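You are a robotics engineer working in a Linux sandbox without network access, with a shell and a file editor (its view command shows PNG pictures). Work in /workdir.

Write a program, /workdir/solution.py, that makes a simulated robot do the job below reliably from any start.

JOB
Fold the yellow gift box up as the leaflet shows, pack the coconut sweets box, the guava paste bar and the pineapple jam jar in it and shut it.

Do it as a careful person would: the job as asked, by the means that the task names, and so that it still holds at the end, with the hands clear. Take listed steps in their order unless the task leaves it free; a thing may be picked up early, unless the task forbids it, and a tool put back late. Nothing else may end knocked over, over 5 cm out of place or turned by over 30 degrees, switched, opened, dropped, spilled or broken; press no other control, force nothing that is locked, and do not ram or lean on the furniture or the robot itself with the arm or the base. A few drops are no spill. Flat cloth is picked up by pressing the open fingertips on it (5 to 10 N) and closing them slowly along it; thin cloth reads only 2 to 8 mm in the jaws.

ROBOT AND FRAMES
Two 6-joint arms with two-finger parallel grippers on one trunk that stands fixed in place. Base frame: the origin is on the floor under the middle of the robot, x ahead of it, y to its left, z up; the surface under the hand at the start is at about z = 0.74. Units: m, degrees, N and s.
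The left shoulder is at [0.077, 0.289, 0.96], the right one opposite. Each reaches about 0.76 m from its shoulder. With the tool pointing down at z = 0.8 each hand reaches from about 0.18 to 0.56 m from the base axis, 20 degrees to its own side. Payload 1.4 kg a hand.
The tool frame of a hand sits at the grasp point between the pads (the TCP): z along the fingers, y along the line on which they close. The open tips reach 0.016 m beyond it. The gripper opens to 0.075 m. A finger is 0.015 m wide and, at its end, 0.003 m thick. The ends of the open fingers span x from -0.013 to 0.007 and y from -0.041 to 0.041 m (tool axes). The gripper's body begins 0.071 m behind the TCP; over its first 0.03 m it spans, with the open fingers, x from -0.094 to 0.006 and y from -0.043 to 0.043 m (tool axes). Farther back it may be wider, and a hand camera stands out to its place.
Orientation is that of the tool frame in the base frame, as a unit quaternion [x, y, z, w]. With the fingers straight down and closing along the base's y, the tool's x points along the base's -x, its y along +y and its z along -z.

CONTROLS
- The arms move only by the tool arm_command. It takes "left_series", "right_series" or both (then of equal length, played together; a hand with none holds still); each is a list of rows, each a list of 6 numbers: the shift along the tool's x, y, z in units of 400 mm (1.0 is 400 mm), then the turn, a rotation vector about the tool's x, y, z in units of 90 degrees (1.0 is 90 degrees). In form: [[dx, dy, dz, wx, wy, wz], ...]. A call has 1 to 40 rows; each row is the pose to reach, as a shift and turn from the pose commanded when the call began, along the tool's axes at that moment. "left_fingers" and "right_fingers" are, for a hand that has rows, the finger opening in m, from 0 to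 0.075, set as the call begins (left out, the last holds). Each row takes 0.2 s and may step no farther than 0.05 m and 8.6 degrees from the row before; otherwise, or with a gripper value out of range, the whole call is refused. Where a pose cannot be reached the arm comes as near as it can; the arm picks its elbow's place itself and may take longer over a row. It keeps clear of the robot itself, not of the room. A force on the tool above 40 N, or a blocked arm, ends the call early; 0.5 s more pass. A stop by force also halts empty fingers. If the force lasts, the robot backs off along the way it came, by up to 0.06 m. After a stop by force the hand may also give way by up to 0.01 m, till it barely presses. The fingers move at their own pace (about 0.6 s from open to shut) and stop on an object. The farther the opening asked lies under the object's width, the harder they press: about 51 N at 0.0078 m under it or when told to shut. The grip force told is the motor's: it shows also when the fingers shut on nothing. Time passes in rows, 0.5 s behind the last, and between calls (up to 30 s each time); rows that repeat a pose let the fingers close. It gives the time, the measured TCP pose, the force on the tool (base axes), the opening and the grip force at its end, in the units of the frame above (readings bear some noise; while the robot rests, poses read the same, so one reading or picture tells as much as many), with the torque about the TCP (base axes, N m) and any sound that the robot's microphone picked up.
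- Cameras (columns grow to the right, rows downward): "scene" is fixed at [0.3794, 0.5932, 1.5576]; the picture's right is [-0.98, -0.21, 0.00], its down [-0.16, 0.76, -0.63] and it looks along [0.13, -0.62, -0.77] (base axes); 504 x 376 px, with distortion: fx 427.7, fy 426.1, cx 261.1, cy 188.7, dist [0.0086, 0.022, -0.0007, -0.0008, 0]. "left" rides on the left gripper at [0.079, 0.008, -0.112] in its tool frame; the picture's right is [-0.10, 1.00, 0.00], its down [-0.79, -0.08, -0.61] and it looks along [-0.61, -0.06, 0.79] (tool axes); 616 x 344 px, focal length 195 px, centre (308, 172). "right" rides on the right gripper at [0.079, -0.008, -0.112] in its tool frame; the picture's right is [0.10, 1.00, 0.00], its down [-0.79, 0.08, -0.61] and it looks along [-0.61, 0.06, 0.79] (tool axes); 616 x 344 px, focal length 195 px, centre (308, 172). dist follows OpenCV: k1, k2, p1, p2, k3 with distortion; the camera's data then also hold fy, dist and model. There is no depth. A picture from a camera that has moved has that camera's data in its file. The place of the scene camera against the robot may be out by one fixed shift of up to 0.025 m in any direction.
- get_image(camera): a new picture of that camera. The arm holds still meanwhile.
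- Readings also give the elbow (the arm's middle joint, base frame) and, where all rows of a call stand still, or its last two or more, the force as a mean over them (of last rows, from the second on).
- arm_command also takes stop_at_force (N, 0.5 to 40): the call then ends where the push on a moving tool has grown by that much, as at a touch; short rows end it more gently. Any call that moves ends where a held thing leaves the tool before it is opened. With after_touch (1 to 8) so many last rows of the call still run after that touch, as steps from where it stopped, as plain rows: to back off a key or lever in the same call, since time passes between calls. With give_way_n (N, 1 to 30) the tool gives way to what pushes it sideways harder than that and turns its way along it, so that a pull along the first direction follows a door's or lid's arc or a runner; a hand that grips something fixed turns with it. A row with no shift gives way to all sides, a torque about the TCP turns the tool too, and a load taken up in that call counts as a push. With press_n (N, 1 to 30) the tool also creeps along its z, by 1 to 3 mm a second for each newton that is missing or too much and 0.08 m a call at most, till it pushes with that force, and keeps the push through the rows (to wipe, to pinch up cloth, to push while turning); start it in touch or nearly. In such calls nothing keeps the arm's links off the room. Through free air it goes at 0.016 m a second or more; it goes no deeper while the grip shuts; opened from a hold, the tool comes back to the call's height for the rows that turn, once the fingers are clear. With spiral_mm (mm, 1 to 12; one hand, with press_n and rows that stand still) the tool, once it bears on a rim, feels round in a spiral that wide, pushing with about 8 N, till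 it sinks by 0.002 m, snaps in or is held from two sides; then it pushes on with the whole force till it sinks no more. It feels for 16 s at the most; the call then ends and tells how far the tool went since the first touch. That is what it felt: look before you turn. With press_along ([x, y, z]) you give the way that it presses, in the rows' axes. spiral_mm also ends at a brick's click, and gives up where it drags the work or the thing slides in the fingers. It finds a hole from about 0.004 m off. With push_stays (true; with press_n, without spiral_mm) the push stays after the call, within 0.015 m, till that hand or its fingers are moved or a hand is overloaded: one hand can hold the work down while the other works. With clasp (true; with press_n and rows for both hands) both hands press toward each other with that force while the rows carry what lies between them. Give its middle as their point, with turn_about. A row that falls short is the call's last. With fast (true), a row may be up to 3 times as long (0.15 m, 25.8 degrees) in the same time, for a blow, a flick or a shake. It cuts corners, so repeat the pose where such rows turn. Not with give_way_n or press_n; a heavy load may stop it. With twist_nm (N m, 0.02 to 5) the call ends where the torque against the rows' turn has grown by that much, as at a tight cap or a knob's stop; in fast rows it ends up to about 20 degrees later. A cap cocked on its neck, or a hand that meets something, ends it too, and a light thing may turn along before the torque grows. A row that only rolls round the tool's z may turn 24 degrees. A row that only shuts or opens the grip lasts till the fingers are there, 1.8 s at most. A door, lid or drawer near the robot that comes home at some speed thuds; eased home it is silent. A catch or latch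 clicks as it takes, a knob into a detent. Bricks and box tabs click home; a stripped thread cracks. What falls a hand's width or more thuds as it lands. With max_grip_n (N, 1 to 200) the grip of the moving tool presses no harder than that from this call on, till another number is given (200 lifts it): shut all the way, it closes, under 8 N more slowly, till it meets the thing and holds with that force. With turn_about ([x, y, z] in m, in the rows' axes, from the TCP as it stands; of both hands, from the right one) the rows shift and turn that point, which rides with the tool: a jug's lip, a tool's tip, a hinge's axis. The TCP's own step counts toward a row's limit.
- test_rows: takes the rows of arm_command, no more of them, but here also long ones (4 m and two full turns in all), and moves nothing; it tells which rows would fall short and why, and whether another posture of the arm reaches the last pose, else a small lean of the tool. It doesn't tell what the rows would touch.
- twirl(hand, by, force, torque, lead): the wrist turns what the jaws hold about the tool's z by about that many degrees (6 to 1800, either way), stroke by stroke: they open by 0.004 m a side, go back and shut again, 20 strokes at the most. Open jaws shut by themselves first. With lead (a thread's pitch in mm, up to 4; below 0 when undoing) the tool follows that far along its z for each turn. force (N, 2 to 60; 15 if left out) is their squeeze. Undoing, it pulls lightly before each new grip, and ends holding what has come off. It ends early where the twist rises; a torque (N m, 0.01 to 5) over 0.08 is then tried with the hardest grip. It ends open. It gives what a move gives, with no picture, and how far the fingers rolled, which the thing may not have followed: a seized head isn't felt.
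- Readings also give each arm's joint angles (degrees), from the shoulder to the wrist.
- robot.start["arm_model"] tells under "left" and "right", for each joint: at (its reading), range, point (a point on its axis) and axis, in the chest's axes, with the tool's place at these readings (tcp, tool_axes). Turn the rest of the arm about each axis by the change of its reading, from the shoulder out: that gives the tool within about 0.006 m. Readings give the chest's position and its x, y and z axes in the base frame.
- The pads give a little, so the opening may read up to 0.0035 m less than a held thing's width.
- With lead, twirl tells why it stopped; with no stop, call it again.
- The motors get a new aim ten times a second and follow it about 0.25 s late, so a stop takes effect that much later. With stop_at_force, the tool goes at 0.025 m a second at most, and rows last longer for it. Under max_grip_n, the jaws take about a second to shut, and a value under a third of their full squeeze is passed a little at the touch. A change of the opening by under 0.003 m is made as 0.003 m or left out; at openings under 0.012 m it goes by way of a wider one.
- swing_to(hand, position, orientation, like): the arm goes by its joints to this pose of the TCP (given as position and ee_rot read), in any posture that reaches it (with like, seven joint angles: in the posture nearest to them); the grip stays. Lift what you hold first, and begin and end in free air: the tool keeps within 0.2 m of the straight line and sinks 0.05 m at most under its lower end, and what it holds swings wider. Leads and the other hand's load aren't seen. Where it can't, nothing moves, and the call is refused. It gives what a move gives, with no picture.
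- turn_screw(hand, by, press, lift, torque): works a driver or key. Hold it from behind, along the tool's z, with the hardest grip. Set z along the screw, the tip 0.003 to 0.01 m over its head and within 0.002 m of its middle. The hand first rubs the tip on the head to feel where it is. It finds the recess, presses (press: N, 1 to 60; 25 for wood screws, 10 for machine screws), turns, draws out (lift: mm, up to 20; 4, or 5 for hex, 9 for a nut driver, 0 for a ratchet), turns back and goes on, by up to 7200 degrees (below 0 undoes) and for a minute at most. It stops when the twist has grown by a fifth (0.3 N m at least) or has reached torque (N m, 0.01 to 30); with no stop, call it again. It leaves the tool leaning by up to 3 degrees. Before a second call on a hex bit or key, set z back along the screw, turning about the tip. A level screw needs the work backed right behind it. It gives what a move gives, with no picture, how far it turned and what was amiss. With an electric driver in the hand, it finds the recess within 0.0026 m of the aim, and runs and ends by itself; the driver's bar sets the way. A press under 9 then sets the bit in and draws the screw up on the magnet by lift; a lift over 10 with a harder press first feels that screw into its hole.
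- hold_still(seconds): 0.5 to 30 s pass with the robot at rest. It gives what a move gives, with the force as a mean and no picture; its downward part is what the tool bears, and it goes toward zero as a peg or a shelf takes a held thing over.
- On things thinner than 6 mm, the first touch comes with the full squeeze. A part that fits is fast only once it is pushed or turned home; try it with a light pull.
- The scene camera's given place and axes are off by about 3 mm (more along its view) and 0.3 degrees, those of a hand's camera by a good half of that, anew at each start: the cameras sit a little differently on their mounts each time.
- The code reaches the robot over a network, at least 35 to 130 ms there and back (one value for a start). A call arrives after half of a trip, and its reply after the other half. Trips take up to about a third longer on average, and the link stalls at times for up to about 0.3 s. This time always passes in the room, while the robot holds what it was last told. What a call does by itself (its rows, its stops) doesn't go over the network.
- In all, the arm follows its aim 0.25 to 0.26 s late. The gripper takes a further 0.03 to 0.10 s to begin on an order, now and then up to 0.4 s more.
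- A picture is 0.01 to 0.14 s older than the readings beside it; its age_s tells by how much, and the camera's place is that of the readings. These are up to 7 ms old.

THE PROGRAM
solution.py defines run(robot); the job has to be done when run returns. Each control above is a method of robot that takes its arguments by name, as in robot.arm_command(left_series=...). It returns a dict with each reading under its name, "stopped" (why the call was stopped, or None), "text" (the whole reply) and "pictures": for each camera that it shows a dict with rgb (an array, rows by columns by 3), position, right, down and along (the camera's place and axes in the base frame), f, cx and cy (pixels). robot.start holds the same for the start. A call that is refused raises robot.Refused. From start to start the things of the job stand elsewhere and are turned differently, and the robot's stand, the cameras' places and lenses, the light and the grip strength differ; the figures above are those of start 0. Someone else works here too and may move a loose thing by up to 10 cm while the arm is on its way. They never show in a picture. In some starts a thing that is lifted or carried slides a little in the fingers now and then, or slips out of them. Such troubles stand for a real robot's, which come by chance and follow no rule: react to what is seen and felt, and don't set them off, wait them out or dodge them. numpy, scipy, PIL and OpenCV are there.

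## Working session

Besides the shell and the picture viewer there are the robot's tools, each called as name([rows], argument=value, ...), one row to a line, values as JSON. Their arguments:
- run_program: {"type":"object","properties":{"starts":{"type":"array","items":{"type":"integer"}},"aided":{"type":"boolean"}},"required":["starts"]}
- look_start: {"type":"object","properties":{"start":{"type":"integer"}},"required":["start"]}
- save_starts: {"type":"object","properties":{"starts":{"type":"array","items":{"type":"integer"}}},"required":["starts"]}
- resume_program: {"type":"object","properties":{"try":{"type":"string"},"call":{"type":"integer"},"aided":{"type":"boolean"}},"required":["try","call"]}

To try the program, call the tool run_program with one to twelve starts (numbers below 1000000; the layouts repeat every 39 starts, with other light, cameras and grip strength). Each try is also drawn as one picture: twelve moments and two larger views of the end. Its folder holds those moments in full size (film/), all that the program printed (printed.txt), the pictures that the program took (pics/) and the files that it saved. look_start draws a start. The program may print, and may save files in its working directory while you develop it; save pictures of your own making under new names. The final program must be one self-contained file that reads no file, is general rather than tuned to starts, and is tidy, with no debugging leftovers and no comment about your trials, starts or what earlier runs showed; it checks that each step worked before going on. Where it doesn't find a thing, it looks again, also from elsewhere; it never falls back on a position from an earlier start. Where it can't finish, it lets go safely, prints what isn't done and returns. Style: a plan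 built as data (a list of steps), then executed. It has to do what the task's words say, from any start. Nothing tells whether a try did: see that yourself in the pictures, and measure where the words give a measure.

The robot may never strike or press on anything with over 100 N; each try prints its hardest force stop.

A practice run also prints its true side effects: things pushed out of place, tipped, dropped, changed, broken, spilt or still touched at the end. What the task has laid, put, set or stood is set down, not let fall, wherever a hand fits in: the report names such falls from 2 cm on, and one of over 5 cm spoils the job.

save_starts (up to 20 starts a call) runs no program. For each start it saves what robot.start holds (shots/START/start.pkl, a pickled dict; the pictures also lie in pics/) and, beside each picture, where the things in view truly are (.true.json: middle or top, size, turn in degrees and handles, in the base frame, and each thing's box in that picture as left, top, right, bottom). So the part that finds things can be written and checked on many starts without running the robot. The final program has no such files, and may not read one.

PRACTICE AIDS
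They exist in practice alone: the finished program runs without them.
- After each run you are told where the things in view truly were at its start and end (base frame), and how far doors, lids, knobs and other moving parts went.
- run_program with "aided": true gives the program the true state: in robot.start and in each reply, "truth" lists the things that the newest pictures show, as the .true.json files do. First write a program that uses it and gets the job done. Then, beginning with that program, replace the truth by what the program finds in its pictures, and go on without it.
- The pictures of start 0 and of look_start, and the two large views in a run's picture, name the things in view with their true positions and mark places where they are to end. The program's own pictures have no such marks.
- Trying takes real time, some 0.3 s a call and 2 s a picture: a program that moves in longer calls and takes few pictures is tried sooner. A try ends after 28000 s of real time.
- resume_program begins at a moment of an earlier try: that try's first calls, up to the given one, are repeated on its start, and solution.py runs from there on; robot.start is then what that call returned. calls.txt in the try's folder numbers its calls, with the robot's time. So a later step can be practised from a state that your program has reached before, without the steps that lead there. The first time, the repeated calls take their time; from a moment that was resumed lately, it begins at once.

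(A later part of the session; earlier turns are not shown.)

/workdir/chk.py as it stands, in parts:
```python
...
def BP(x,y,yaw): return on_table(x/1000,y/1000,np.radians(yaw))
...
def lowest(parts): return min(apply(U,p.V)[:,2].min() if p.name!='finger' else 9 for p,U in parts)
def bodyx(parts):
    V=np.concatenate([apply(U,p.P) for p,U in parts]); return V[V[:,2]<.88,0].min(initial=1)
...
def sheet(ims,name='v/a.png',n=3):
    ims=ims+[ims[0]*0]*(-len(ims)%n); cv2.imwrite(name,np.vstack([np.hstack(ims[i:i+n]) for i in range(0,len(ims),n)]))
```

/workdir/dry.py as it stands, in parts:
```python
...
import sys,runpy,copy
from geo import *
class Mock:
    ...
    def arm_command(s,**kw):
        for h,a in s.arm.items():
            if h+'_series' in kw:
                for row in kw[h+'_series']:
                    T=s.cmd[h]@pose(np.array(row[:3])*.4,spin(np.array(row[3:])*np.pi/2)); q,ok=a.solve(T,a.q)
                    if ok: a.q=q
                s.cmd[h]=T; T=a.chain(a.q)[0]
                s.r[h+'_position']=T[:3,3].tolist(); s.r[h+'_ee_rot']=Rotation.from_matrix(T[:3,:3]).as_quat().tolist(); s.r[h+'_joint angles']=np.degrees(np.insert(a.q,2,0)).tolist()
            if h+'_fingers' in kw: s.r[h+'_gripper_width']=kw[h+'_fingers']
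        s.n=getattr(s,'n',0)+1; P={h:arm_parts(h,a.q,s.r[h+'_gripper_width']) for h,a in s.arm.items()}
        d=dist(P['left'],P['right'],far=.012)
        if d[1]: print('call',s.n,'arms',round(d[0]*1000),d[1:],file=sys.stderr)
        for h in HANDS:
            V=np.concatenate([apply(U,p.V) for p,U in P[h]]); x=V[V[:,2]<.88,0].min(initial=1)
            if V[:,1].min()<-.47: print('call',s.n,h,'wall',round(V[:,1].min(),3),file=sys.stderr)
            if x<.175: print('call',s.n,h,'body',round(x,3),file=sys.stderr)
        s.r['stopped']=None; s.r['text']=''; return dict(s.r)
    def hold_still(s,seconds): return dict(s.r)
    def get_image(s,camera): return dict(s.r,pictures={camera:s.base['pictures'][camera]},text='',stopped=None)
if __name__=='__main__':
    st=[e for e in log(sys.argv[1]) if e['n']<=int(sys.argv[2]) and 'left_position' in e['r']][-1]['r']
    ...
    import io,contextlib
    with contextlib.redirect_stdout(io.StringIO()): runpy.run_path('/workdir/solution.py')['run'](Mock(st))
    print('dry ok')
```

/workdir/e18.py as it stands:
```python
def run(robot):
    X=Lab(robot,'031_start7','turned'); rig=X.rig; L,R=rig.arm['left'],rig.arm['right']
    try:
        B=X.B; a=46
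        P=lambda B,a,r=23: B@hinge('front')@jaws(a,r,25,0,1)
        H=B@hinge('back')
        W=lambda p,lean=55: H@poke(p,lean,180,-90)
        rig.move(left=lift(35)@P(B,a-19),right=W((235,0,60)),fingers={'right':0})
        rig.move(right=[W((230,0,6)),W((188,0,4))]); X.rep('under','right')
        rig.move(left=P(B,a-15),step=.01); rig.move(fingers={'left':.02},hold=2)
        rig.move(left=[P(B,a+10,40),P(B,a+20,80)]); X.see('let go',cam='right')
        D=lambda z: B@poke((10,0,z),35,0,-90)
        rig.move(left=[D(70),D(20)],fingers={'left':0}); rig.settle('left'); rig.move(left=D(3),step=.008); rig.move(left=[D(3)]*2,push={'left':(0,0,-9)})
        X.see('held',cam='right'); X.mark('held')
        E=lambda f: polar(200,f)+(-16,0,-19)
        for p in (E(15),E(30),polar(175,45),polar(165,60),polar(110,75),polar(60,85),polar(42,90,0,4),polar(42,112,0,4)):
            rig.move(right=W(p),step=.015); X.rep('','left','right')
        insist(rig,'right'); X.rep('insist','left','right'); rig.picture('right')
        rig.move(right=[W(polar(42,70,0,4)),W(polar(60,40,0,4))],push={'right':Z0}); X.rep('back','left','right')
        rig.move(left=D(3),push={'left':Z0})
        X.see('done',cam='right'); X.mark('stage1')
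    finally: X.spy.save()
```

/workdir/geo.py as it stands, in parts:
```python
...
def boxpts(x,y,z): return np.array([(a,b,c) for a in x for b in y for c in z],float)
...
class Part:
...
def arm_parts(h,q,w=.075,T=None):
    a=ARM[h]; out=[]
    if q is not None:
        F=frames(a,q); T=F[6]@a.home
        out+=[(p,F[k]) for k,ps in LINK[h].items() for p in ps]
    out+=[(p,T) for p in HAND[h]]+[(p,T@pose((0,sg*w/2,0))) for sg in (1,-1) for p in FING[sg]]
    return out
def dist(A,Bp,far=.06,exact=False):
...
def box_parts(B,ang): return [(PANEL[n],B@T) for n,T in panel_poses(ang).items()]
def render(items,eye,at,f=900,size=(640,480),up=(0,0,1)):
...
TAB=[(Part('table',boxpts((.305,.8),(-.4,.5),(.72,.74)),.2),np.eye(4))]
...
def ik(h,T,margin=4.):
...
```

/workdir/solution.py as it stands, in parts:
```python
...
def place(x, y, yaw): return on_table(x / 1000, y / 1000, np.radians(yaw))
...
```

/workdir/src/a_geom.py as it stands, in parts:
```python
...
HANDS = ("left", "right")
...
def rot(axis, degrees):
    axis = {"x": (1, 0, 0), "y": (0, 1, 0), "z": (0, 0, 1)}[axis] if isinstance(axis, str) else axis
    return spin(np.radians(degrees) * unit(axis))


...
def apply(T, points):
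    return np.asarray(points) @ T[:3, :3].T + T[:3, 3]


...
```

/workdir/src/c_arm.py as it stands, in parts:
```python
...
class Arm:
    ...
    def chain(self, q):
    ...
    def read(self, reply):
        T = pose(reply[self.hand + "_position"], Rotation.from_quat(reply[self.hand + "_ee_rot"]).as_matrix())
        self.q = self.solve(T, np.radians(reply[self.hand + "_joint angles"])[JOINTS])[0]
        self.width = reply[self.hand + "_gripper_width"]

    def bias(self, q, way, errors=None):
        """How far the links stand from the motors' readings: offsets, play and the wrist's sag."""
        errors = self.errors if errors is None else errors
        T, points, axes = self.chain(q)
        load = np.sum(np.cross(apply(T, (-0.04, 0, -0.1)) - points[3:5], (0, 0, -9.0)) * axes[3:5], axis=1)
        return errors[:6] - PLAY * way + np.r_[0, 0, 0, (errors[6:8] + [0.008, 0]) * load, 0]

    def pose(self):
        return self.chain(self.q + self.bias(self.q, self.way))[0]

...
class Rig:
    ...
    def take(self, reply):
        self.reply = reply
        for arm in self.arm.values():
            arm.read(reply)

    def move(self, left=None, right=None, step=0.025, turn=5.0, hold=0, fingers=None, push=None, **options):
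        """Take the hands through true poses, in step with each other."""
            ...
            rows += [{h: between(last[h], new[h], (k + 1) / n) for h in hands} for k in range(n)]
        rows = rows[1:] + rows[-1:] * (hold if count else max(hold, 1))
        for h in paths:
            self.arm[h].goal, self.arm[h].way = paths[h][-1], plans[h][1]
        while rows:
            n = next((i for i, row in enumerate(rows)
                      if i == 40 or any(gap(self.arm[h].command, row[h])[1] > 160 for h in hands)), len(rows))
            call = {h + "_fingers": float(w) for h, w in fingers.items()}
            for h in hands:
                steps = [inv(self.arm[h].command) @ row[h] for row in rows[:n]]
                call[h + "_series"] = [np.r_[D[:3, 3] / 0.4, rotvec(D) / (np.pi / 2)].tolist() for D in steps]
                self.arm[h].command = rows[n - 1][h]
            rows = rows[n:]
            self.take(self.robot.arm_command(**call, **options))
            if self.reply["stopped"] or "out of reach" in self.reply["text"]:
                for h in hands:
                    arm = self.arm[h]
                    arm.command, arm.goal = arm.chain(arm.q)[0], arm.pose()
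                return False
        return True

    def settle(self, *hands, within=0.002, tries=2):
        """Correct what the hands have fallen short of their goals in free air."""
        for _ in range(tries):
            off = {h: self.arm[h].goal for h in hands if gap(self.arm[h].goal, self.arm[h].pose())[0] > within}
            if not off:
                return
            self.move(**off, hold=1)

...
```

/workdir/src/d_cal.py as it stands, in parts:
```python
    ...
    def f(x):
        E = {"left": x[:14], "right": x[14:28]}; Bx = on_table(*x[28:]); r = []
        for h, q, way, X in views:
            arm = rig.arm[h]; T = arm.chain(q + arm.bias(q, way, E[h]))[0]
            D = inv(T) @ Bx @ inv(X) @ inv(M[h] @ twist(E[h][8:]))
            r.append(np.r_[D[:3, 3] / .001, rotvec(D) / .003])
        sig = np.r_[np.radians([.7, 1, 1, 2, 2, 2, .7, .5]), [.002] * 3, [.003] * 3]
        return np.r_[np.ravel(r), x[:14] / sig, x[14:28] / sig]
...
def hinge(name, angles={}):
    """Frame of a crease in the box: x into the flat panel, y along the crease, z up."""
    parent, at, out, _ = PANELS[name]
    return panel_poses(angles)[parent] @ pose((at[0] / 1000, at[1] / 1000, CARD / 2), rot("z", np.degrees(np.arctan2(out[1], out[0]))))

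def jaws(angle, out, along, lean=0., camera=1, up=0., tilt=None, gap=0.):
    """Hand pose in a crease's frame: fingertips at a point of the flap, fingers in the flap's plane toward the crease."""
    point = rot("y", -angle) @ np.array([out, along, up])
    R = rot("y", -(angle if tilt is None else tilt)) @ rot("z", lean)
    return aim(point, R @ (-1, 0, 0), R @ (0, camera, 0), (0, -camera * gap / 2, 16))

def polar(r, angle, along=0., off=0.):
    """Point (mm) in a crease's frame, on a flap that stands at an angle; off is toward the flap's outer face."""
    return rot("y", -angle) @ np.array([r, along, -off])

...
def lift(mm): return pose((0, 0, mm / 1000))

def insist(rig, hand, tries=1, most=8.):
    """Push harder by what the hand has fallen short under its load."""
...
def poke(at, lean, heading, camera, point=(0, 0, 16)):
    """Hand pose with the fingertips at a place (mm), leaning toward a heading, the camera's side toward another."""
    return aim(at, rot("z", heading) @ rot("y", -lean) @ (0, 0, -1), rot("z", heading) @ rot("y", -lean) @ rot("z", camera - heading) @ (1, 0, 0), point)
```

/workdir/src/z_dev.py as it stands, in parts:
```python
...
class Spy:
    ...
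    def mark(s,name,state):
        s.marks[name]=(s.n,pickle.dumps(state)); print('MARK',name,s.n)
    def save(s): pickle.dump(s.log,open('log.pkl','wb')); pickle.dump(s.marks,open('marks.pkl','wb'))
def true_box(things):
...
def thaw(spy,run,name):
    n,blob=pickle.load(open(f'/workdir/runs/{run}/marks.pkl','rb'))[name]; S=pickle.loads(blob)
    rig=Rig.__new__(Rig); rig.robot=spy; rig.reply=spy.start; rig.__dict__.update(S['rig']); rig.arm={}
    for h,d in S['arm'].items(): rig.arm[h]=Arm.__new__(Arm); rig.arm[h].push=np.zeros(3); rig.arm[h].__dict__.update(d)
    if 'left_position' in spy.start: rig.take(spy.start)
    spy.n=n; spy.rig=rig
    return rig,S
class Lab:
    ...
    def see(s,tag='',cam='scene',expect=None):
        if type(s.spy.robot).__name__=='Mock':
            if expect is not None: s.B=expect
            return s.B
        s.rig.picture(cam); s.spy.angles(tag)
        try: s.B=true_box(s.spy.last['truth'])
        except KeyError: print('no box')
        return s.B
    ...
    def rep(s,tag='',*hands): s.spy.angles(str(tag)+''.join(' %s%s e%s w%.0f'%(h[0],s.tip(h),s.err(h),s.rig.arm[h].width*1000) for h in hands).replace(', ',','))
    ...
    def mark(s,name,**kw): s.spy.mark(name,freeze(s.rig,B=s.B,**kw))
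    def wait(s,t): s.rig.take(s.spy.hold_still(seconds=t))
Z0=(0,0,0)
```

```bash
cd /workdir && python3 - <<'E'
s=open('src/c_arm.py').read()
s=s.replace('''                for h in hands:
                    arm = self.arm[h]
                    arm.command, arm.goal = arm.chain(arm.q)[0], arm.pose()
                return False
        return True
''','''                self.resync(*hands)
                return False
        return True

    def resync(self, *hands):
        """Rows count from the commanded pose, which a stop leaves uncertain: set it to where the hand is."""
        for h in hands:
            arm, now = self.arm[h], self.reply
            arm.command, arm.push = arm.chain(arm.q)[0], np.zeros(3)
            try:
                self.take(self.robot.swing_to(hand=h, position=now[h + "_position"], orientation=now[h + "_ee_rot"],
                                              like=now[h + "_joint angles"]))
            except self.robot.Refused as refusal:
                print("refused", refusal)
            arm.goal = arm.pose()
''')
s=s.replace('''self.move(**off, hold=1)''','''self.move(**off, hold=2)''')
open('src/c_arm.py','w').write(s)
s=open('dry.py').read()
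s=s.replace("    def hold_still(","    def swing_to(s,**k): return dict(s.r,stopped=None,text='')\n    def hold_still(")
open('dry.py','w').write(s)
s=open('e18.py').read()
s=s.replace("B=X.B; a=46\n","B=X.B; a=46; rig.resync(*HANDS); X.rep('sync','left','right')\n")
s=s.replace("rig.move(right=[W((230,0,6)),W((188,0,4))]);","rig.move(right=W((230,0,15)),hold=2); X.rep('near','left','right'); rig.move(right=W((190,0,6)),step=.012,hold=2);")
open('e18.py','w').write(s)
E
./mk e18.py && python3 dry.py 031 55 2>&1 | tail -8 | cut -c1-200
```

```text
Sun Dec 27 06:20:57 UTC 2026
dry ok
```

resume_program(try="031_start7", call=55, aided=true)

```text
start 7: the program ran to its end; ended at 138 s after 28 calls; force stops 0; side effects: sweets box is still touched; sweets box lid is still touched; picture: runs/034_start7/film.png
truly, at the start (base frame, m): yellow gift box middle [0.481, 0.098, 0.741], turned -84.0 degrees; coconut sweets box middle [0.59, -0.188, 0.765], turned -86.0 degrees; yellow gift box inside top [0.485, 0.099, 0.743], turned -84.0 degrees; guava paste bar middle [0.505, -0.188, 0.762], turned -86.0 degrees; pineapple jam jar middle [0.423, -0.189, 0.769], turned -89.0 degrees; yellow gift box front wall middle [0.399, 0.09, 0.741], turned to 0.0 degrees (shut 90.0, open 0.0); yellow gift box left front ear middle [0.389, 0.209, 0.741], turned to -0.0 degrees (shut 90.0, open 0.0); yellow gift box right front ear middle [0.412, -0.029, 0.741], turned to -0.0 degrees (shut 90.0, open 0.0); yellow gift box left outer wall middle [0.469, 0.222, 0.741], turned to -0.0 degrees (shut 90.0, open 0.0); yellow gift box left wall top middle [0.466, 0.25, 0.741], turned to 0.0 degrees (shut 90.0, open 0.0); sweets board middle [0.505, -0.188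, 0.745], turned -89.0 degrees; yellow gift box left inner wall middle [0.463, 0.278, 0.741], turned to 0.0 degrees (shut 90.0, open 0.0); yellow gift box right inner wall middle [0.498, -0.082, 0.741], turned to 0.0 degrees (shut 90.0, open 0.0); yellow gift box right outer wall middle [0.493, -0.025, 0.741], turned to -0.0 degrees (shut 90.0, open 0.0); yellow gift box right wall top middle [0.496, -0.054, 0.741], turned to 0.0 degrees (shut 90.0, open 0.0); yellow gift box back wall middle [0.563, 0.106, 0.741], turned to -0.0 degrees (shut 90.0, open 0.0)
truly, at the end (base frame, m): yellow gift box middle [0.412, 0.266, 0.741], turned -178.0 degrees; coconut sweets box middle [0.59, -0.188, 0.765], turned -86.0 degrees; yellow gift box inside top [0.413, 0.262, 0.743], turned -178.0 degrees; guava paste bar middle [0.505, -0.188, 0.762], turned -86.0 degrees; pineapple jam jar middle [0.423, -0.189, 0.769], turned -89.0 degrees; yellow gift box lid middle [0.417, 0.135, 0.816], turned to 1.2 degrees (shut 90.0, open 0.0); yellow gift box back wall middle [0.415, 0.191, 0.759], turned to 44.3 degrees (shut 90.0, open 0.0); yellow gift box front wall middle [0.41, 0.341, 0.758], turned to 42.2 degrees (shut 90.0, open 0.0); yellow gift box tuck flap middle [0.419, 0.081, 0.871], turned to 0.8 degrees (shut 90.0, open 0.0); yellow gift box right lid wing middle [0.312, 0.13, 0.818], turned to 0.9 degrees (shut 90.0, open 0.0); yellow gift box left lid wing middle [0.522, 0.137, 0.817], turned to 0.5 degrees (shut 90.0, open 0.0); yellow gift box left outer wall middle [0.536, 0.27, 0.742], turned to 0.2 degrees (shut 90.0, open 0.0); yellow gift box right outer wall middle [0.289, 0.262, 0.742], turned to 0.4 degrees (shut 90.0, open 0.0); yellow gift box left back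 ear middle [0.535, 0.196, 0.758], turned to 0.0 degrees (shut 90.0, open 0.0); yellow gift box right back ear middle [0.296, 0.188, 0.759], turned to 1.0 degrees (shut 90.0, open 0.0); yellow gift box left front ear middle [0.529, 0.345, 0.758], turned to 0.0 degrees (shut 90.0, open 0.0)
truly, parts that move: yellow gift box front wall turns from 90 (shut) to 0 (open) degrees: 0 at the start, 0 to 55.1 on the way, 42.2 at the end; yellow gift box left front ear turns from 90 (shut) to 0 (open) degrees: -0 at the start, -0 to -0 on the way, 0 at the end; yellow gift box right front ear turns from 90 (shut) to 0 (open) degrees: -0 at the start, -0.1 to -0 on the way, -0.1 at the end; yellow gift box left outer wall turns from 90 (shut) to 0 (open) degrees: -0 at the start, -0 to 0.4 on the way, 0.2 at the end; yellow gift box left wall top turns from 90 (shut) to 0 (open) degrees: 0 at the start, 0 to 0 on the way, 0 at the end; yellow gift box left inner wall turns from 90 (shut) to 0 (open) degrees: 0 at the start, 0 to 0 on the way, 0 at the end; yellow gift box right inner wall turns from 90 (shut) to 0 (open) degrees: 0 at the start, 0 to 0 on the way, 0 at the end; yellow gift box right outer wall turns from 90 (shut) to 0 (open) degrees: -0 at the start, -1 to 1 on the way, 0.4 at the end
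57 sync l[-70,-29,19] e[0,0,0] w2 r[406,-43,160] e[0,0,0] w0 [0.413, 0.256, 0.743] -179.0 1 fw=55
59 near l[-80,-26,42] e[-3,-1,-4] w2 r[287,-1,14] e[0,-1,-2] w0 [0.415, 0.26, 0.773] -180.0 2 fw=27
60 under r[246,0,8] e[0,0,0] w0 [0.415, 0.26, 0.773] -180.0 2 fw=27
64 let go [0.417, 0.26, 0.772] -179.0 5 fw=42
70 held [0.412, 0.263, 0.741] -179.0 0 bw=2 fw=42 l=2
MARK held 70
71  l[17,0,1] e[-1,-2,-2] w0 r[252,3,26] e[10,1,-8] w0 [0.412, 0.263, 0.741] -179.0 0 bw=5 fw=42 l=5
72  l[17,0,1] e[-2,-2,-2] w0 r[232,4,73] e[10,2,-10] w0 [0.412, 0.263, 0.741] -178.0 0 bw=14 fw=42 l=13 tf=4
73  l[17,0,1] e[-2,-2,-2] w0 r[195,3,116] e[6,1,-9] w0 [0.412, 0.264, 0.741] -178.0 0 bw=29 fw=42 l=14 tf=4
74  l[17,0,1] e[-2,-2,-2] w0 r[154,3,138] e[7,1,-6] w0 [0.412, 0.264, 0.741] -178.0 0 bw=46 fw=42 l=13 tf=2
75  l[17,0,1] e[-2,-2,-2] w0 r[100,1,100] e[7,-1,-8] w0 [0.412, 0.264, 0.741] -178.0 0 bw=62 fw=42 l=7
76  l[16,0,1] e[-2,-2,-2] w0 r[83,4,52] e[13,2,-9] w0 [0.412, 0.264, 0.741] -178.0 0 bw=60 fw=42 l=2
77  l[16,0,1] e[-2,-2,-2] w0 r[79,4,47] e[10,2,3] w0 [0.412, 0.264, 0.741] -178.0 0 bw=61 fw=42
78  l[15,0,1] e[-3,-2,-2] w0 r[60,5,53] e[7,3,11] w0 [0.412, 0.267, 0.741] -178.0 0 bw=80 fw=42
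79 insist l[15,0,1] e[-3,-2,-2] w0 r[49,5,54] e[-4,3,12] w0 [0.412, 0.267, 0.741] -178.0 0 bw=93 fw=42
81 back l[15,0,1] e[-3,-2,-2] w0 r[115,0,30] e[2,-2,-7] w0 [0.412, 0.267, 0.741] -178.0 0 bw=44 fw=42
83 done [0.412, 0.266, 0.741] -178.0 0 bw=44 fw=42
MARK stage1 83
```

```bash
cd /workdir && cat > pics.py <<'E'
import sys,glob,cv2,numpy as np
run=glob.glob(f'/workdir/runs/{sys.argv[1]}*')[0]
F=sorted(glob.glob(run+'/pics/*.png'))
if len(sys.argv)>2: F=[f for f in F if any(('/%03d_'%int(k)) in f for k in sys.argv[2].split(','))] if sys.argv[2]!='all' else F
print([f.split('/')[-1] for f in F])
ims=[cv2.imread(f) for f in F]; ims=[cv2.resize((255*(i/255.)**.75).astype(np.uint8),(int(i.shape[1]*344/i.shape[0]),344)) for i in ims]
ims=[np.pad(i,((0,0),(0,616-i.shape[1]),(0,0))) for i in ims]; ims+=[ims[0]*0]*(len(ims)%2)
cv2.imwrite('/workdir/v/a.png',np.vstack([np.hstack(ims[i:i+2]) for i in range(0,len(ims),2)]))
E
python3 pics.py 034
```

```text
['077_scene.png', '088_right.png', '095_right.png', '106_right.png', '110_right.png']
```

View /workdir/v/a.png

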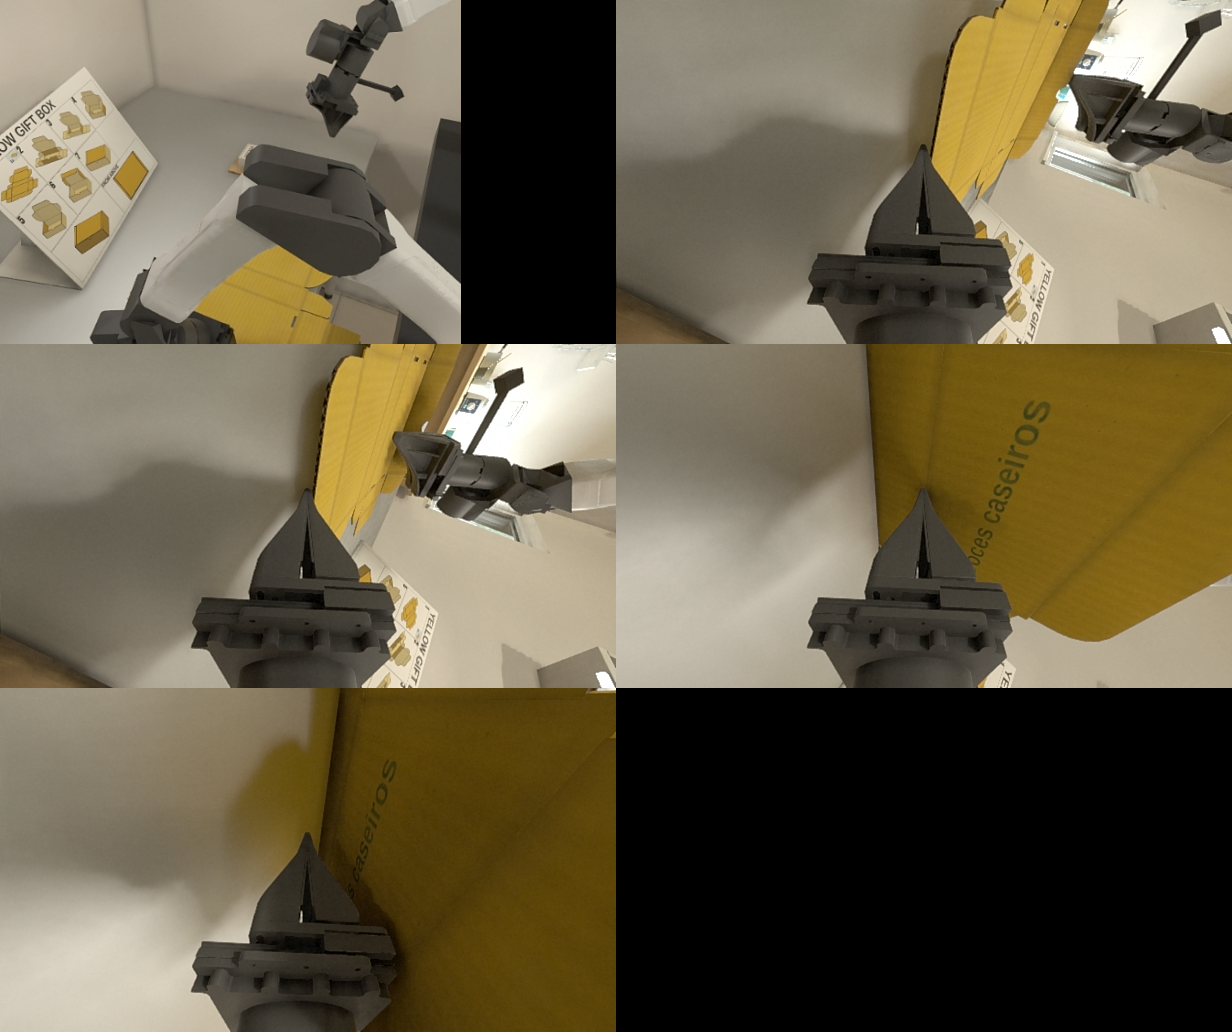

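```bash
cd /workdir && cat > e18.py <<'E'
def run(robot):
    X=Lab(robot,'031_start7','turned'); rig=X.rig; L,R=rig.arm['left'],rig.arm['right']
    try:
        B=X.B; a=46; rig.resync(*HANDS)
        P=lambda B,a,r=23: B@hinge('front')@jaws(a,r,25,0,1)
        H=B@hinge('back')
        W=lambda p,lean=55: H@poke(p,lean,180,-90)
        rig.move(left=lift(35)@P(B,a-19),right=W((235,0,60)),fingers={'right':0})
        rig.move(right=W((230,0,15)),hold=1); rig.move(right=W((190,0,6)),step=.012,hold=1)
        rig.move(left=P(B,a-6),step=.01,hold=1); rig.move(fingers={'left':.016},hold=2)
        rig.move(left=P(B,a-4,70),step=.012); X.see('let go',cam='right')
        D=lambda z,lean=40: B@poke((-20,0,z),lean,0,-90)
        rig.move(left=[D(70),D(20)],fingers={'left':0},hold=2); rig.move(left=D(3),step=.008); rig.move(left=[D(3)]*2,push={'left':(0,0,-9)})
        B=X.see('held',cam='right'); X.mark('held'); H=B@hinge('back')
        E=lambda f: polar(200,f)+(-16,0,-19)
        rig.move(right=[W(p) for p in (E(15),E(30),polar(175,45),polar(165,60),polar(110,75),polar(55,75))],step=.015); X.rep('','left','right')
        def bend(t,lean,F=3.):
            rig.move(right=W(polar(40,t,0,4),lean),push={'right':H[:3,:3]@polar(0,t,0,-F)},step=.008,hold=1)
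        for dwell in (0,30,90):
            for t,lean in ((80,55),(100,55),(120,50),(142,40)): bend(t,lean); X.rep(t,'left','right')
            insist(rig,'right'); X.rep('insist','right')
            for k in range(dwell//30): X.wait(30)
            X.rep('dwell','right')
            for t,lean,F in ((120,50,2),(100,55,1),(60,55,0)): bend(t,lean,F)
            X.rep('rest')
            if dwell==0: X.mark('b0')
        rig.move(right=W((70,0,40)));rig.move(left=D(3),push={'left':Z0}); rig.move(left=D(70,45)@pose((0,0,-.03)))
        X.see('done',cam='left'); X.mark('back')
    finally: X.spy.save()
E
./mk e18.py && python3 dry.py 031 55 2>&1 | tail -8 | cut -c1-200
```

```text
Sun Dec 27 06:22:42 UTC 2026
    rig.move(right=W(polar(40,t,0,4),lean),push={'right':H[:3,:3]@polar(0,t,0,-F)},step=.008,hold=1)
    ~~~~~~~~^^^^^^^^^^^^^^^^^^^^^^^^^^^^^^^^^^^^^^^^^^^^^^^^^^^^^^^^^^^^^^^^^^^^^^^^^^^^^^^^^^^^^^^^
  File "/workdir/solution.py", line 252, in move
    plans[h] = arm.motor_path(p, np.linspace(before, arm.push, len(p) + 1)[1:])
               ~~~~~~~~~~~~~~^^^^^^^^^^^^^^^^^^^^^^^^^^^^^^^^^^^^^^^^^^^^^^^^^^
  File "/workdir/solution.py", line 217, in motor_path
    raise Trouble(f"the {self.hand} arm can't reach {np.round(goal[:3, 3], 3)} {np.degrees(aim).round()}")
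<run_path>.Trouble: the right arm can't reach [0.415 0.217 0.781] [46. 91. 13. 47. 63. 51.]
```

resume_program(try="031_start7", call=55, aided=true)

```text
start 7: the program crashed; ended at 130 s after 17 calls; force stops 0; side effects: sweets box is still touched; sweets box back is still touched; picture: runs/035_start7/film.png
truly, at the start (base frame, m): yellow gift box middle [0.481, 0.098, 0.741], turned -84.0 degrees; coconut sweets box middle [0.59, -0.188, 0.765], turned -86.0 degrees; yellow gift box inside top [0.485, 0.099, 0.743], turned -84.0 degrees; guava paste bar middle [0.505, -0.188, 0.762], turned -86.0 degrees; pineapple jam jar middle [0.423, -0.189, 0.769], turned -89.0 degrees; yellow gift box front wall middle [0.399, 0.09, 0.741], turned to 0.0 degrees (shut 90.0, open 0.0); yellow gift box left front ear middle [0.389, 0.209, 0.741], turned to -0.0 degrees (shut 90.0, open 0.0); yellow gift box right front ear middle [0.412, -0.029, 0.741], turned to -0.0 degrees (shut 90.0, open 0.0); yellow gift box left outer wall middle [0.469, 0.222, 0.741], turned to -0.0 degrees (shut 90.0, open 0.0); yellow gift box left wall top middle [0.466, 0.25, 0.741], turned to 0.0 degrees (shut 90.0, open 0.0); sweets board middle [0.505, -0.188, 0.745], turned -89.0 degrees; yellow gift box left inner wall middle [0.463, 0.278, 0.741], turned to 0.0 degrees (shut 90.0, open 0.0); yellow gift box right inner wall middle [0.498, -0.082, 0.741], turned to 0.0 degrees (shut 90.0, open 0.0); yellow gift box right outer wall middle [0.493, -0.025, 0.741], turned to -0.0 degrees (shut 90.0, open 0.0); yellow gift box right wall top middle [0.496, -0.054, 0.741], turned to 0.0 degrees (shut 90.0, open 0.0); yellow gift box back wall middle [0.563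, 0.106, 0.741], turned to -0.0 degrees (shut 90.0, open 0.0)
truly, at the end (base frame, m): yellow gift box middle [0.414, 0.262, 0.741], turned -179.0 degrees; coconut sweets box middle [0.59, -0.188, 0.765], turned -86.0 degrees; yellow gift box inside top [0.415, 0.258, 0.743], turned -179.0 degrees; guava paste bar middle [0.505, -0.188, 0.762], turned -86.0 degrees; pineapple jam jar middle [0.423, -0.189, 0.769], turned -89.0 degrees; yellow gift box back wall middle [0.416, 0.215, 0.765], turned to 111.0 degrees (shut 90.0, open 0.0); yellow gift box front wall middle [0.413, 0.337, 0.759], turned to 43.1 degrees (shut 90.0, open 0.0); yellow gift box lid middle [0.415, 0.248, 0.838], turned to 5.9 degrees (shut 90.0, open 0.0); yellow gift box left lid wing middle [0.52, 0.252, 0.839], turned to 0.5 degrees (shut 90.0, open 0.0); yellow gift box left back ear middle [0.535, 0.217, 0.764], turned to 0.0 degrees (shut 90.0, open 0.0); yellow gift box right lid wing middle [0.309, 0.247, 0.839], turned to 1.0 degrees (shut 90.0, open 0.0); yellow gift box left outer wall middle [0.538, 0.265, 0.741], turned to 0.0 degrees (shut 90.0, open 0.0); yellow gift box right back ear middle [0.296, 0.212, 0.764], turned to 1.3 degrees (shut 90.0, open 0.0); yellow gift box right outer wall middle [0.29, 0.259, 0.742], turned to 1.0 degrees (shut 90.0, open 0.0); yellow gift box tuck flap middle [0.414, 0.283, 0.906], turned to 0.9 degrees (shut 90.0, open 0.0); yellow gift box right front ear middle [0.293, 0.333, 0.758], turned to -0.0 degrees (shut 90.0, open 0.0)
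truly, parts that move: yellow gift box front wall turns from 90 (shut) to 0 (open) degrees: 0 at the start, 0 to 55.1 on the way, 43.1 at the end; yellow gift box left front ear turns from 90 (shut) to 0 (open) degrees: -0 at the start, -0 to -0 on the way, 0 at the end; yellow gift box right front ear turns from 90 (shut) to 0 (open) degrees: -0 at the start, -0 to -0 on the way, -0 at the end; yellow gift box left outer wall turns from 90 (shut) to 0 (open) degrees: -0 at the start, -0 to 0.1 on the way, 0 at the end; yellow gift box left wall top turns from 90 (shut) to 0 (open) degrees: 0 at the start, 0 to 0 on the way, 0 at the end; yellow gift box left inner wall turns from 90 (shut) to 0 (open) degrees: 0 at the start, 0 to 0 on the way, 0 at the end; yellow gift box right inner wall turns from 90 (shut) to 0 (open) degrees: 0 at the start, 0 to 0 on the way, 0 at the end; yellow gift box right outer wall turns from 90 (shut) to 0 (open) degrees: -0 at the start, -0 to 1.1 on the way, 1 at the end
64 let go [0.414, 0.258, 0.744] -179.0 3 fw=43
68 held [0.414, 0.259, 0.741] -179.0 0 bw=3 fw=43 l=3
MARK held 68
69  l[-17,-1,0] e[-2,0,-3] w0 r[84,4,50] e[13,4,-4] w0 [0.414, 0.26, 0.741] -179.0 0 bw=58 fw=43 l=7
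70 80 l[-18,-1,0] e[-2,0,-3] w0 r[73,3,49] e[5,3,9] w0 [0.414, 0.262, 0.741] -179.0 0 bw=65 fw=43 l=6
71 100 l[-18,-1,0] e[-2,0,-3] w0 r[52,3,54] e[-1,3,13] w0 [0.414, 0.262, 0.741] -179.0 0 bw=90 fw=43 l=6
72 120 l[-17,-1,0] e[-2,0,-3] w0 r[35,3,52] e[-5,3,14] w0 [0.414, 0.262, 0.741] -179.0 0 bw=111 fw=43 l=6
Traceback (most recent call last):
  File "solution.py", line 461, in run
    for t,lean in ((80,55),(100,55),(120,50),(142,40)): bend(t,lean); X.rep(t,'left','right')
                                                        ~~~~^^^^^^^^
  File "solution.py", line 459, in bend
    rig.move(right=W(polar(40,t,0,4),lean),push={'right':H[:3,:3]@polar(0,t,0,-F)},step=.008,hold=1)
    ~~~~~~~~^^^^^^^^^^^^^^^^^^^^^^^^^^^^^^^^^^^^^^^^^^^^^^^^^^^^^^^^^^^^^^^^^^^^^^^^^^^^^^^^^^^^^^^^
  File "solution.py", line 252, in move
    plans[h] = arm.motor_path(p, np.linspace(before, arm.push, len(p) + 1)[1:])
               ~~~~~~~~~~~~~~^^^^^^^^^^^^^^^^^^^^^^^^^^^^^^^^^^^^^^^^^^^^^^^^^^
  File "solution.py", line 217, in motor_path
    raise Trouble(f"the {self.hand} arm can't reach {np.round(goal[:3, 3], 3)} {np.degrees(aim).round()}")
<run_path>.Trouble: the right arm can't reach [0.415 0.221 0.781] [47. 83. 28. 40. 64. 51.]
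```

```bash
cd /workdir && cat > b6.py <<'E'
from chk import *
import itertools
# goods envelope over all layouts
G=[]
for s in range(39):
    T=json.load(open(glob.glob(f'shots/{s}/pics/*scene*.true.json')[0]))['things']
    for t in T:
        if t['name'] in('coconut sweets box','guava paste bar','pineapple jam jar','sweets board'):
            R=rot('z',t['yaw']); G.append((t['name'],boxpts(*[(-d/2,d/2) for d in t['size']])@R.T+t['centre']))
from scipy.spatial import ConvexHull
for n in ('pineapple jam jar','sweets board'):
    V=np.concatenate([v for k,v in G if k==n]); print(n,(V[ConvexHull(V[:,:2]).vertices,:2]*1000).round().astype(int).tolist())
pickle.dump(G,open('goods.pkl','wb'))
E
python3 b6.py
cat >> chk.py <<'E'
_G=pickle.load(open('/workdir/goods.pkl','rb'))
GOODS=[(Part(n,np.concatenate([v for k,v in _G if (k=='sweets board')==(n=='board')]),.02),np.eye(4)) for n in ('board','goods')]
def free(h,Ts,w=0):
    m=[];bx=[];g=[];lo=[]
    for T in Ts:
        q,mm,j=ik(h,T); m.append((round(mm),j))
        if q is None: return (-99,0),0,0,0
        P=arm_parts(h,q,w,T); bx.append(bodyx(P)); g.append(dist(P,GOODS,far=.04)[0]); lo.append(lowest(P)-.74)
    return min(m),round(min(bx)*1000),round(min(g)*1000),round(min(lo)*1000)
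E
cat > b7.py <<'E'
from chk import *
for x,y,yaw in ((410,260,-90),(380,240,-90),(380,220,-100),(390,200,-110),(400,180,-120),(380,200,-110),(380,170,-120)):
    B=BP(x,y,yaw); H=B@hinge('back'); print(x,y,yaw,'pinch',free('left',[B@hinge('front')@jaws(a,20,0,0,1) for a in (30,60,100,145)])[:2],'hold',free('left',[B@poke((-20,0,3),40,0,-90)])[:2], 'tuck x',round(apply(B,(.26,0,0))[0]*1000))
    for hd,cam in ((180,-90),(180,90),(160,-110)):
        a=free('right',[H@poke(p,55,hd,cam) for p in ((215,0,8),(188,0,6),polar(175,45),polar(165,60))])
        b=free('right',[H@poke(polar(40,t,0,4),l,hd,cam) for t,l in ((80,55),(120,55),(142,48))])
        print('     ',hd,cam,a,b[0])
E
python3 b7.py
```

```text
pineapple jam jar [[491, -270], [492, -241], [483, -188], [474, -173], [466, -168], [433, -162], [401, -161], [397, -161], [388, -164], [374, -204], [376, -222], [385, -268], [401, -278], [424, -293], [454, -293]]
sweets board [[669, -175], [605, -73], [383, -119], [379, -121], [370, -136], [342, -190], [340, -234], [345, -255], [370, -309], [422, -337], [455, -336], [619, -326], [634, -323], [638, -317], [661, -285], [672, -226], [671, -209]]
410 260 -90 pinch ((8, 4), 306) hold ((41, 4), 306) tuck x 410
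      180 -90 ((37, 5), 306, 7, 13) (33, 3)
      180 90 ((-24, 6), 312, 18, 13) (1, 6)
      160 -110 ((48, 6), 269, -4, 13) (42, 6)
380 240 -90 pinch ((17, 4), 276) hold ((49, 4), 276) tuck x 380
      180 -90 ((37, 5), 276, -1, 13) (50, 5)
      180 90 ((-25, 6), 282, 7, 13) (2, 6)
      160 -110 ((43, 3), 239, -15, 13) (41, 6)
380 220 -100 pinch ((7, 4), 264) hold ((41, 4), 296) tuck x 335
      180 -90 ((39, 3), 208, -13, 13) (50, 6)
      180 90 ((-7, 6), 193, 25, 13) (11, 6)
      160 -110 ((24, 3), 180, 3, 13) (34, 6)
390 200 -110 pinch ((-8, 4), 266) hold ((32, 4), 328) tuck x 301
      180 -90 ((22, 3), 156, 5, 13) (43, 6)
      180 90 ((4, 4), 123, 29, 13) (19, 6)
      160 -110 ((5, 4), 136, 23, 13) (27, 6)
400 180 -120 pinch ((-99, 0), 0) hold ((21, 4), 363) tuck x 270
      180 -90 ((5, 4), 111, 35, 13) (36, 6)
      180 90 ((-12, 4), 77, 40, 13) (27, 6)
      160 -110 ((-12, 4), 95, 40, 13) (19, 6)
380 200 -110 pinch ((-4, 4), 256) hold ((34, 4), 318) tuck x 291
      180 -90 ((20, 3), 146, 8, 13) (42, 6)
      180 90 ((0, 4), 114, 32, 13) (20, 6)
      160 -110 ((2, 4), 126, 30, 13) (26, 6)
380 170 -120 pinch ((-20, 4), 251) hold ((27, 4), 343) tuck x 250
      180 -90 ((-3, 4), 91, 40, 13) (35, 6)
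      180 90 ((-22, 4), 61, 40, 13) (28, 6)
      160 -110 ((-23, 4), 77, 40, 13) (18, 6)
```

```bash
cd /workdir && python3 - <<'E'
s=open('e18.py').read()
s=s.replace("B=X.B; a=46; rig.resync(*HANDS)","B=X.B=place(388,255,-90); a=46; rig.resync(*HANDS)")
s=s.replace("polar(110,75),polar(55,75))]","(72,0,70),(45,0,36),(25,0,35))]")
s=s.replace("F=3.)","F=2.5)").replace("(142,40)","(142,48)")
open('e18.py','w').write(s)
s=open('dry.py').read()
s=s.replace("from geo import *","from chk import *").replace("            if x<.175:","            d=dist(P[h],GOODS,far=.005)\n            if d[1] and 'G' in sys.argv: print('call',s.n,h,'goods',round(d[0]*1000),d[1:],file=sys.stderr)\n            if x<.175:")
s=s.replace("""    with contextlib.redirect_stdout(io.StringIO()): runpy.run_path('/workdir/solution.py')['run'](Mock(st))
    print('dry ok')""","""    try:
        with contextlib.redirect_stdout(io.StringIO()): runpy.run_path('/workdir/solution.py')['run'](Mock(st))
        print('dry ok')
    except Exception as e:
        import traceback; tb=traceback.extract_tb(e.__traceback__)
        print('FAIL',repr(e)[:200]); [print('   ',f.lineno,f.name,f.line[:150]) for f in tb if f.filename.endswith('solution.py') and f.name not in('move','motor_path')]""")
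open('dry.py','w').write(s)
E
./mk e18.py && python3 dry.py 031 55 G 2>&1 | tail -8 | cut -c1-200
```

```text
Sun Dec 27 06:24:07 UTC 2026
call 2 right goods -1 ('body', 'goods')
dry ok
```

resume_program(try="031_start7", call=55, aided=true)

```text
start 7: the program ran to its end; ended at 284 s after 46 calls; force stops 0; side effects: none; picture: runs/036_start7/film.png
truly, at the start (base frame, m): yellow gift box middle [0.481, 0.098, 0.741], turned -84.0 degrees; coconut sweets box middle [0.59, -0.188, 0.765], turned -86.0 degrees; yellow gift box inside top [0.485, 0.099, 0.743], turned -84.0 degrees; guava paste bar middle [0.505, -0.188, 0.762], turned -86.0 degrees; pineapple jam jar middle [0.423, -0.189, 0.769], turned -89.0 degrees; yellow gift box front wall middle [0.399, 0.09, 0.741], turned to 0.0 degrees (shut 90.0, open 0.0); yellow gift box left front ear middle [0.389, 0.209, 0.741], turned to -0.0 degrees (shut 90.0, open 0.0); yellow gift box right front ear middle [0.412, -0.029, 0.741], turned to -0.0 degrees (shut 90.0, open 0.0); yellow gift box left outer wall middle [0.469, 0.222, 0.741], turned to -0.0 degrees (shut 90.0, open 0.0); yellow gift box left wall top middle [0.466, 0.25, 0.741], turned to 0.0 degrees (shut 90.0, open 0.0); sweets board middle [0.505, -0.188, 0.745], turned -89.0 degrees; yellow gift box left inner wall middle [0.463, 0.278, 0.741], turned to 0.0 degrees (shut 90.0, open 0.0); yellow gift box right inner wall middle [0.498, -0.082, 0.741], turned to 0.0 degrees (shut 90.0, open 0.0); yellow gift box right outer wall middle [0.493, -0.025, 0.741], turned to -0.0 degrees (shut 90.0, open 0.0); yellow gift box right wall top middle [0.496, -0.054, 0.741], turned to 0.0 degrees (shut 90.0, open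 0.0); yellow gift box back wall middle [0.563, 0.106, 0.741], turned to -0.0 degrees (shut 90.0, open 0.0)
truly, at the end (base frame, m): yellow gift box middle [0.392, 0.278, 0.741], turned -176.0 degrees; coconut sweets box middle [0.59, -0.188, 0.765], turned -86.0 degrees; yellow gift box inside top [0.392, 0.274, 0.743], turned -176.0 degrees; yellow gift box lid middle [0.4, 0.155, 0.823], turned to 11.2 degrees (shut 90.0, open 0.0); yellow gift box front wall middle [0.387, 0.353, 0.759], turned to 42.6 degrees (shut 90.0, open 0.0); yellow gift box back wall middle [0.397, 0.204, 0.76], turned to 44.8 degrees (shut 90.0, open 0.0); yellow gift box tuck flap middle [0.402, 0.113, 0.887], turned to 0.9 degrees (shut 90.0, open 0.0); yellow gift box right lid wing middle [0.295, 0.148, 0.824], turned to 0.8 degrees (shut 90.0, open 0.0); yellow gift box left lid wing middle [0.505, 0.161, 0.824], turned to 0.4 degrees (shut 90.0, open 0.0); yellow gift box right back ear middle [0.277, 0.197, 0.759], turned to 0.8 degrees (shut 90.0, open 0.0); yellow gift box left front ear middle [0.507, 0.36, 0.758], turned to -0.0 degrees (shut 90.0, open 0.0); yellow gift box left back ear middle [0.516, 0.212, 0.759], turned to 0.0 degrees (shut 90.0, open 0.0); yellow gift box left outer wall middle [0.516, 0.286, 0.742], turned to 0.6 degrees (shut 90.0, open 0.0); yellow gift box right outer wall middle [0.268, 0.27, 0.742], turned to 0.1 degrees (shut 90.0, open 0.0); yellow gift box left wall top middle [0.545, 0.288, 0.742], turned to -0.1 degrees (shut 90.0, open 0.0); yellow gift box right wall top middle [0.239, 0.269, 0.742], turned to 0.0 degrees (shut 90.0, open 0.0)
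truly, parts that move: yellow gift box front wall turns from 90 (shut) to 0 (open) degrees: 0 at the start, 0 to 55.1 on the way, 42.6 at the end; yellow gift box left front ear turns from 90 (shut) to 0 (open) degrees: -0 at the start, -0 to -0 on the way, -0 at the end; yellow gift box right front ear turns from 90 (shut) to 0 (open) degrees: -0 at the start, -0 to -0 on the way, -0 at the end; yellow gift box left outer wall turns from 90 (shut) to 0 (open) degrees: -0 at the start, -0 to 0.7 on the way, 0.6 at the end; yellow gift box left wall top turns from 90 (shut) to 0 (open) degrees: 0 at the start, -0.1 to 0 on the way, -0.1 at the end; yellow gift box left inner wall turns from 90 (shut) to 0 (open) degrees: 0 at the start, 0 to 0 on the way, 0 at the end; yellow gift box right inner wall turns from 90 (shut) to 0 (open) degrees: 0 at the start, 0 to 0 on the way, 0 at the end; yellow gift box right outer wall turns from 90 (shut) to 0 (open) degrees: -0 at the start, -0 to 1 on the way, 0.1 at the end
64 let go [0.389, 0.258, 0.744] -180.0 3 fw=43
68 held [0.389, 0.26, 0.741] -180.0 0 bw=3 fw=43 l=2
MARK held 68
69  l[-31,2,1] e[-15,3,-2] w0 r[86,-13,27] e[4,-13,-10] w0 [0.392, 0.281, 0.741] -175.0 0 bw=34 fw=43 l=21
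70 80 l[-30,3,1] e[-15,3,-2] w0 r[73,-3,37] e[5,-3,-3] w0 [0.392, 0.281, 0.741] -175.0 0 bw=42 fw=43 l=18
71 100 l[-30,3,0] e[-15,3,-3] w0 r[69,-4,38] e[16,-4,-3] w0 [0.392, 0.281, 0.741] -175.0 0 bw=45 fw=43 l=16
72 120 l[-30,3,0] e[-15,3,-3] w0 r[38,-5,53] e[-2,-5,15] w0 [0.392, 0.281, 0.741] -175.0 0 bw=87 fw=43 l=12
73 142 l[-30,3,0] e[-15,3,-3] w0 r[38,-4,14] e[11,-4,-15] w0 [0.392, 0.281, 0.741] -175.0 0 bw=74 fw=43 l=12
74 insist r[38,-3,14] e[11,-3,-15] w0 [0.392, 0.281, 0.741] -175.0 0 bw=63 fw=43 l=12
74 dwell r[38,-3,14] e[11,-3,-15] w0 [0.392, 0.281, 0.741] -175.0 0 bw=63 fw=43 l=12
77 rest [0.393, 0.281, 0.741] -175.0 0 bw=46 fw=43 l=12
MARK b0 77
78 80 l[-30,3,0] e[-14,3,-3] w0 r[63,-1,42] e[-5,-1,2] w0 [0.393, 0.281, 0.741] -175.0 0 bw=55 fw=43 l=11
79 100 l[-30,3,0] e[-14,3,-3] w0 r[53,0,42] e[-1,0,0] w0 [0.393, 0.281, 0.741] -175.0 0 bw=66 fw=43 l=11
80 120 l[-30,3,0] e[-14,3,-3] w0 r[43,1,34] e[3,1,-4] w0 [0.393, 0.281, 0.741] -175.0 0 bw=75 fw=43 l=11
81 142 l[-30,3,0] e[-14,3,-3] w0 r[40,3,15] e[13,3,-14] w0 [0.393, 0.281, 0.741] -175.0 0 bw=63 fw=43 l=10
82 insist r[38,2,13] e[11,2,-16] w0 [0.393, 0.281, 0.741] -175.0 0 bw=63 fw=43 l=11
83 dwell r[37,1,12] e[10,1,-17] w0 [0.393, 0.281, 0.741] -175.0 0 bw=64 fw=43 l=11
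86 rest [0.393, 0.281, 0.741] -175.0 0 bw=46 fw=43 l=11
87 80 l[-29,3,0] e[-14,3,-3] w0 r[63,-1,44] e[-5,-1,4] w0 [0.393, 0.281, 0.741] -175.0 0 bw=57 fw=43 l=11
88 100 l[-29,3,0] e[-14,4,-3] w0 r[53,0,41] e[-1,0,0] w0 [0.393, 0.28, 0.741] -175.0 0 bw=66 fw=43 l=11
89 120 l[-29,3,0] e[-14,4,-3] w0 r[44,2,31] e[4,2,-7] w0 [0.393, 0.28, 0.741] -175.0 0 bw=72 fw=43 l=11
90 142 l[-29,3,0] e[-14,4,-3] w0 r[40,3,14] e[12,3,-15] w0 [0.393, 0.28, 0.741] -176.0 0 bw=63 fw=43 l=11
91 insist r[38,3,15] e[11,3,-14] w0 [0.393, 0.28, 0.741] -176.0 0 bw=63 fw=43 l=11
94 dwell r[37,2,15] e[10,2,-14] w0 [0.392, 0.281, 0.741] -176.0 0 bw=64 fw=43 l=11
97 rest [0.392, 0.281, 0.741] -176.0 0 bw=46 fw=43 l=11
101 done [0.392, 0.278, 0.741] -176.0 0 bw=45 fw=43 l=11
MARK back 101
```

```bash
cd /workdir && cat > b8.py <<'E'
from chk import *
def state(run,n):
    Lg=log(run); e=[e for e in Lg if e['n']<=n and 'left_position' in e['r']][-1]; r=e['r']; P={}
    for h in HANDS:
        a=ARM[h]; a.errors=e['arm'][h]['errors']; a.read(r); P[h]=arm_parts(h,a.q+a.bias(a.q,e['arm'][h]['way']),r[h+'_gripper_width'])
    T={t['name'].replace('yellow gift box ',''):t for t in r['truth']}
    N={'front':'front wall','back':'back wall','lid':'lid','tuck':'tuck flap'}
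    for s,w in (('L','left'),('R','right')): N.update({'fear'+s:w+' front ear','bear'+s:w+' back ear','outer'+s:w+' outer wall','top'+s:w+' wall top','inner'+s:w+' inner wall','wing'+s:w+' lid wing'})
    ang={k:T[v]['now'] for k,v in N.items() if v in T}
    return P,true_box(r['truth']),ang
if __name__=='__main__':
    ims=[]; eye=np.array(eval(sys.argv[3]),float)
    for n in eval(sys.argv[2]):
        P,B,ang=state(sys.argv[1],n); at=B[:3,3]+[0,0,.06]
        print(n,[(h[0],round(d[0]*1000),d[1:]) for h in HANDS for d in [dist([p for p in P[h] if p[0].name!='finger'],box_parts(B,ang))]])
        ims.append(render([(TAB,(200,200,200)),(box_parts(B,ang),(40,190,240))]+[(P[h],(150,110,110) if h=='left' else (110,150,110)) for h in P],at+apply(B,eye)-B[:3,3],at,f=800,size=(500,380)))
    sheet(ims,n=2)
E
python3 b8.py 036 "(69,71,72,73)" "(0.05,.8,.1)"
```

```text
69 [('l', -1, ('body', 'front')), ('r', -9, ('body', 'lid'))]
71 [('l', -1, ('body', 'front')), ('r', -10, ('body', 'lid'))]
72 [('l', -1, ('body', 'front')), ('r', 39, ('body', 'lid'))]
73 [('l', -1, ('body', 'front')), ('r', 3, ('body', 'lid'))]
```

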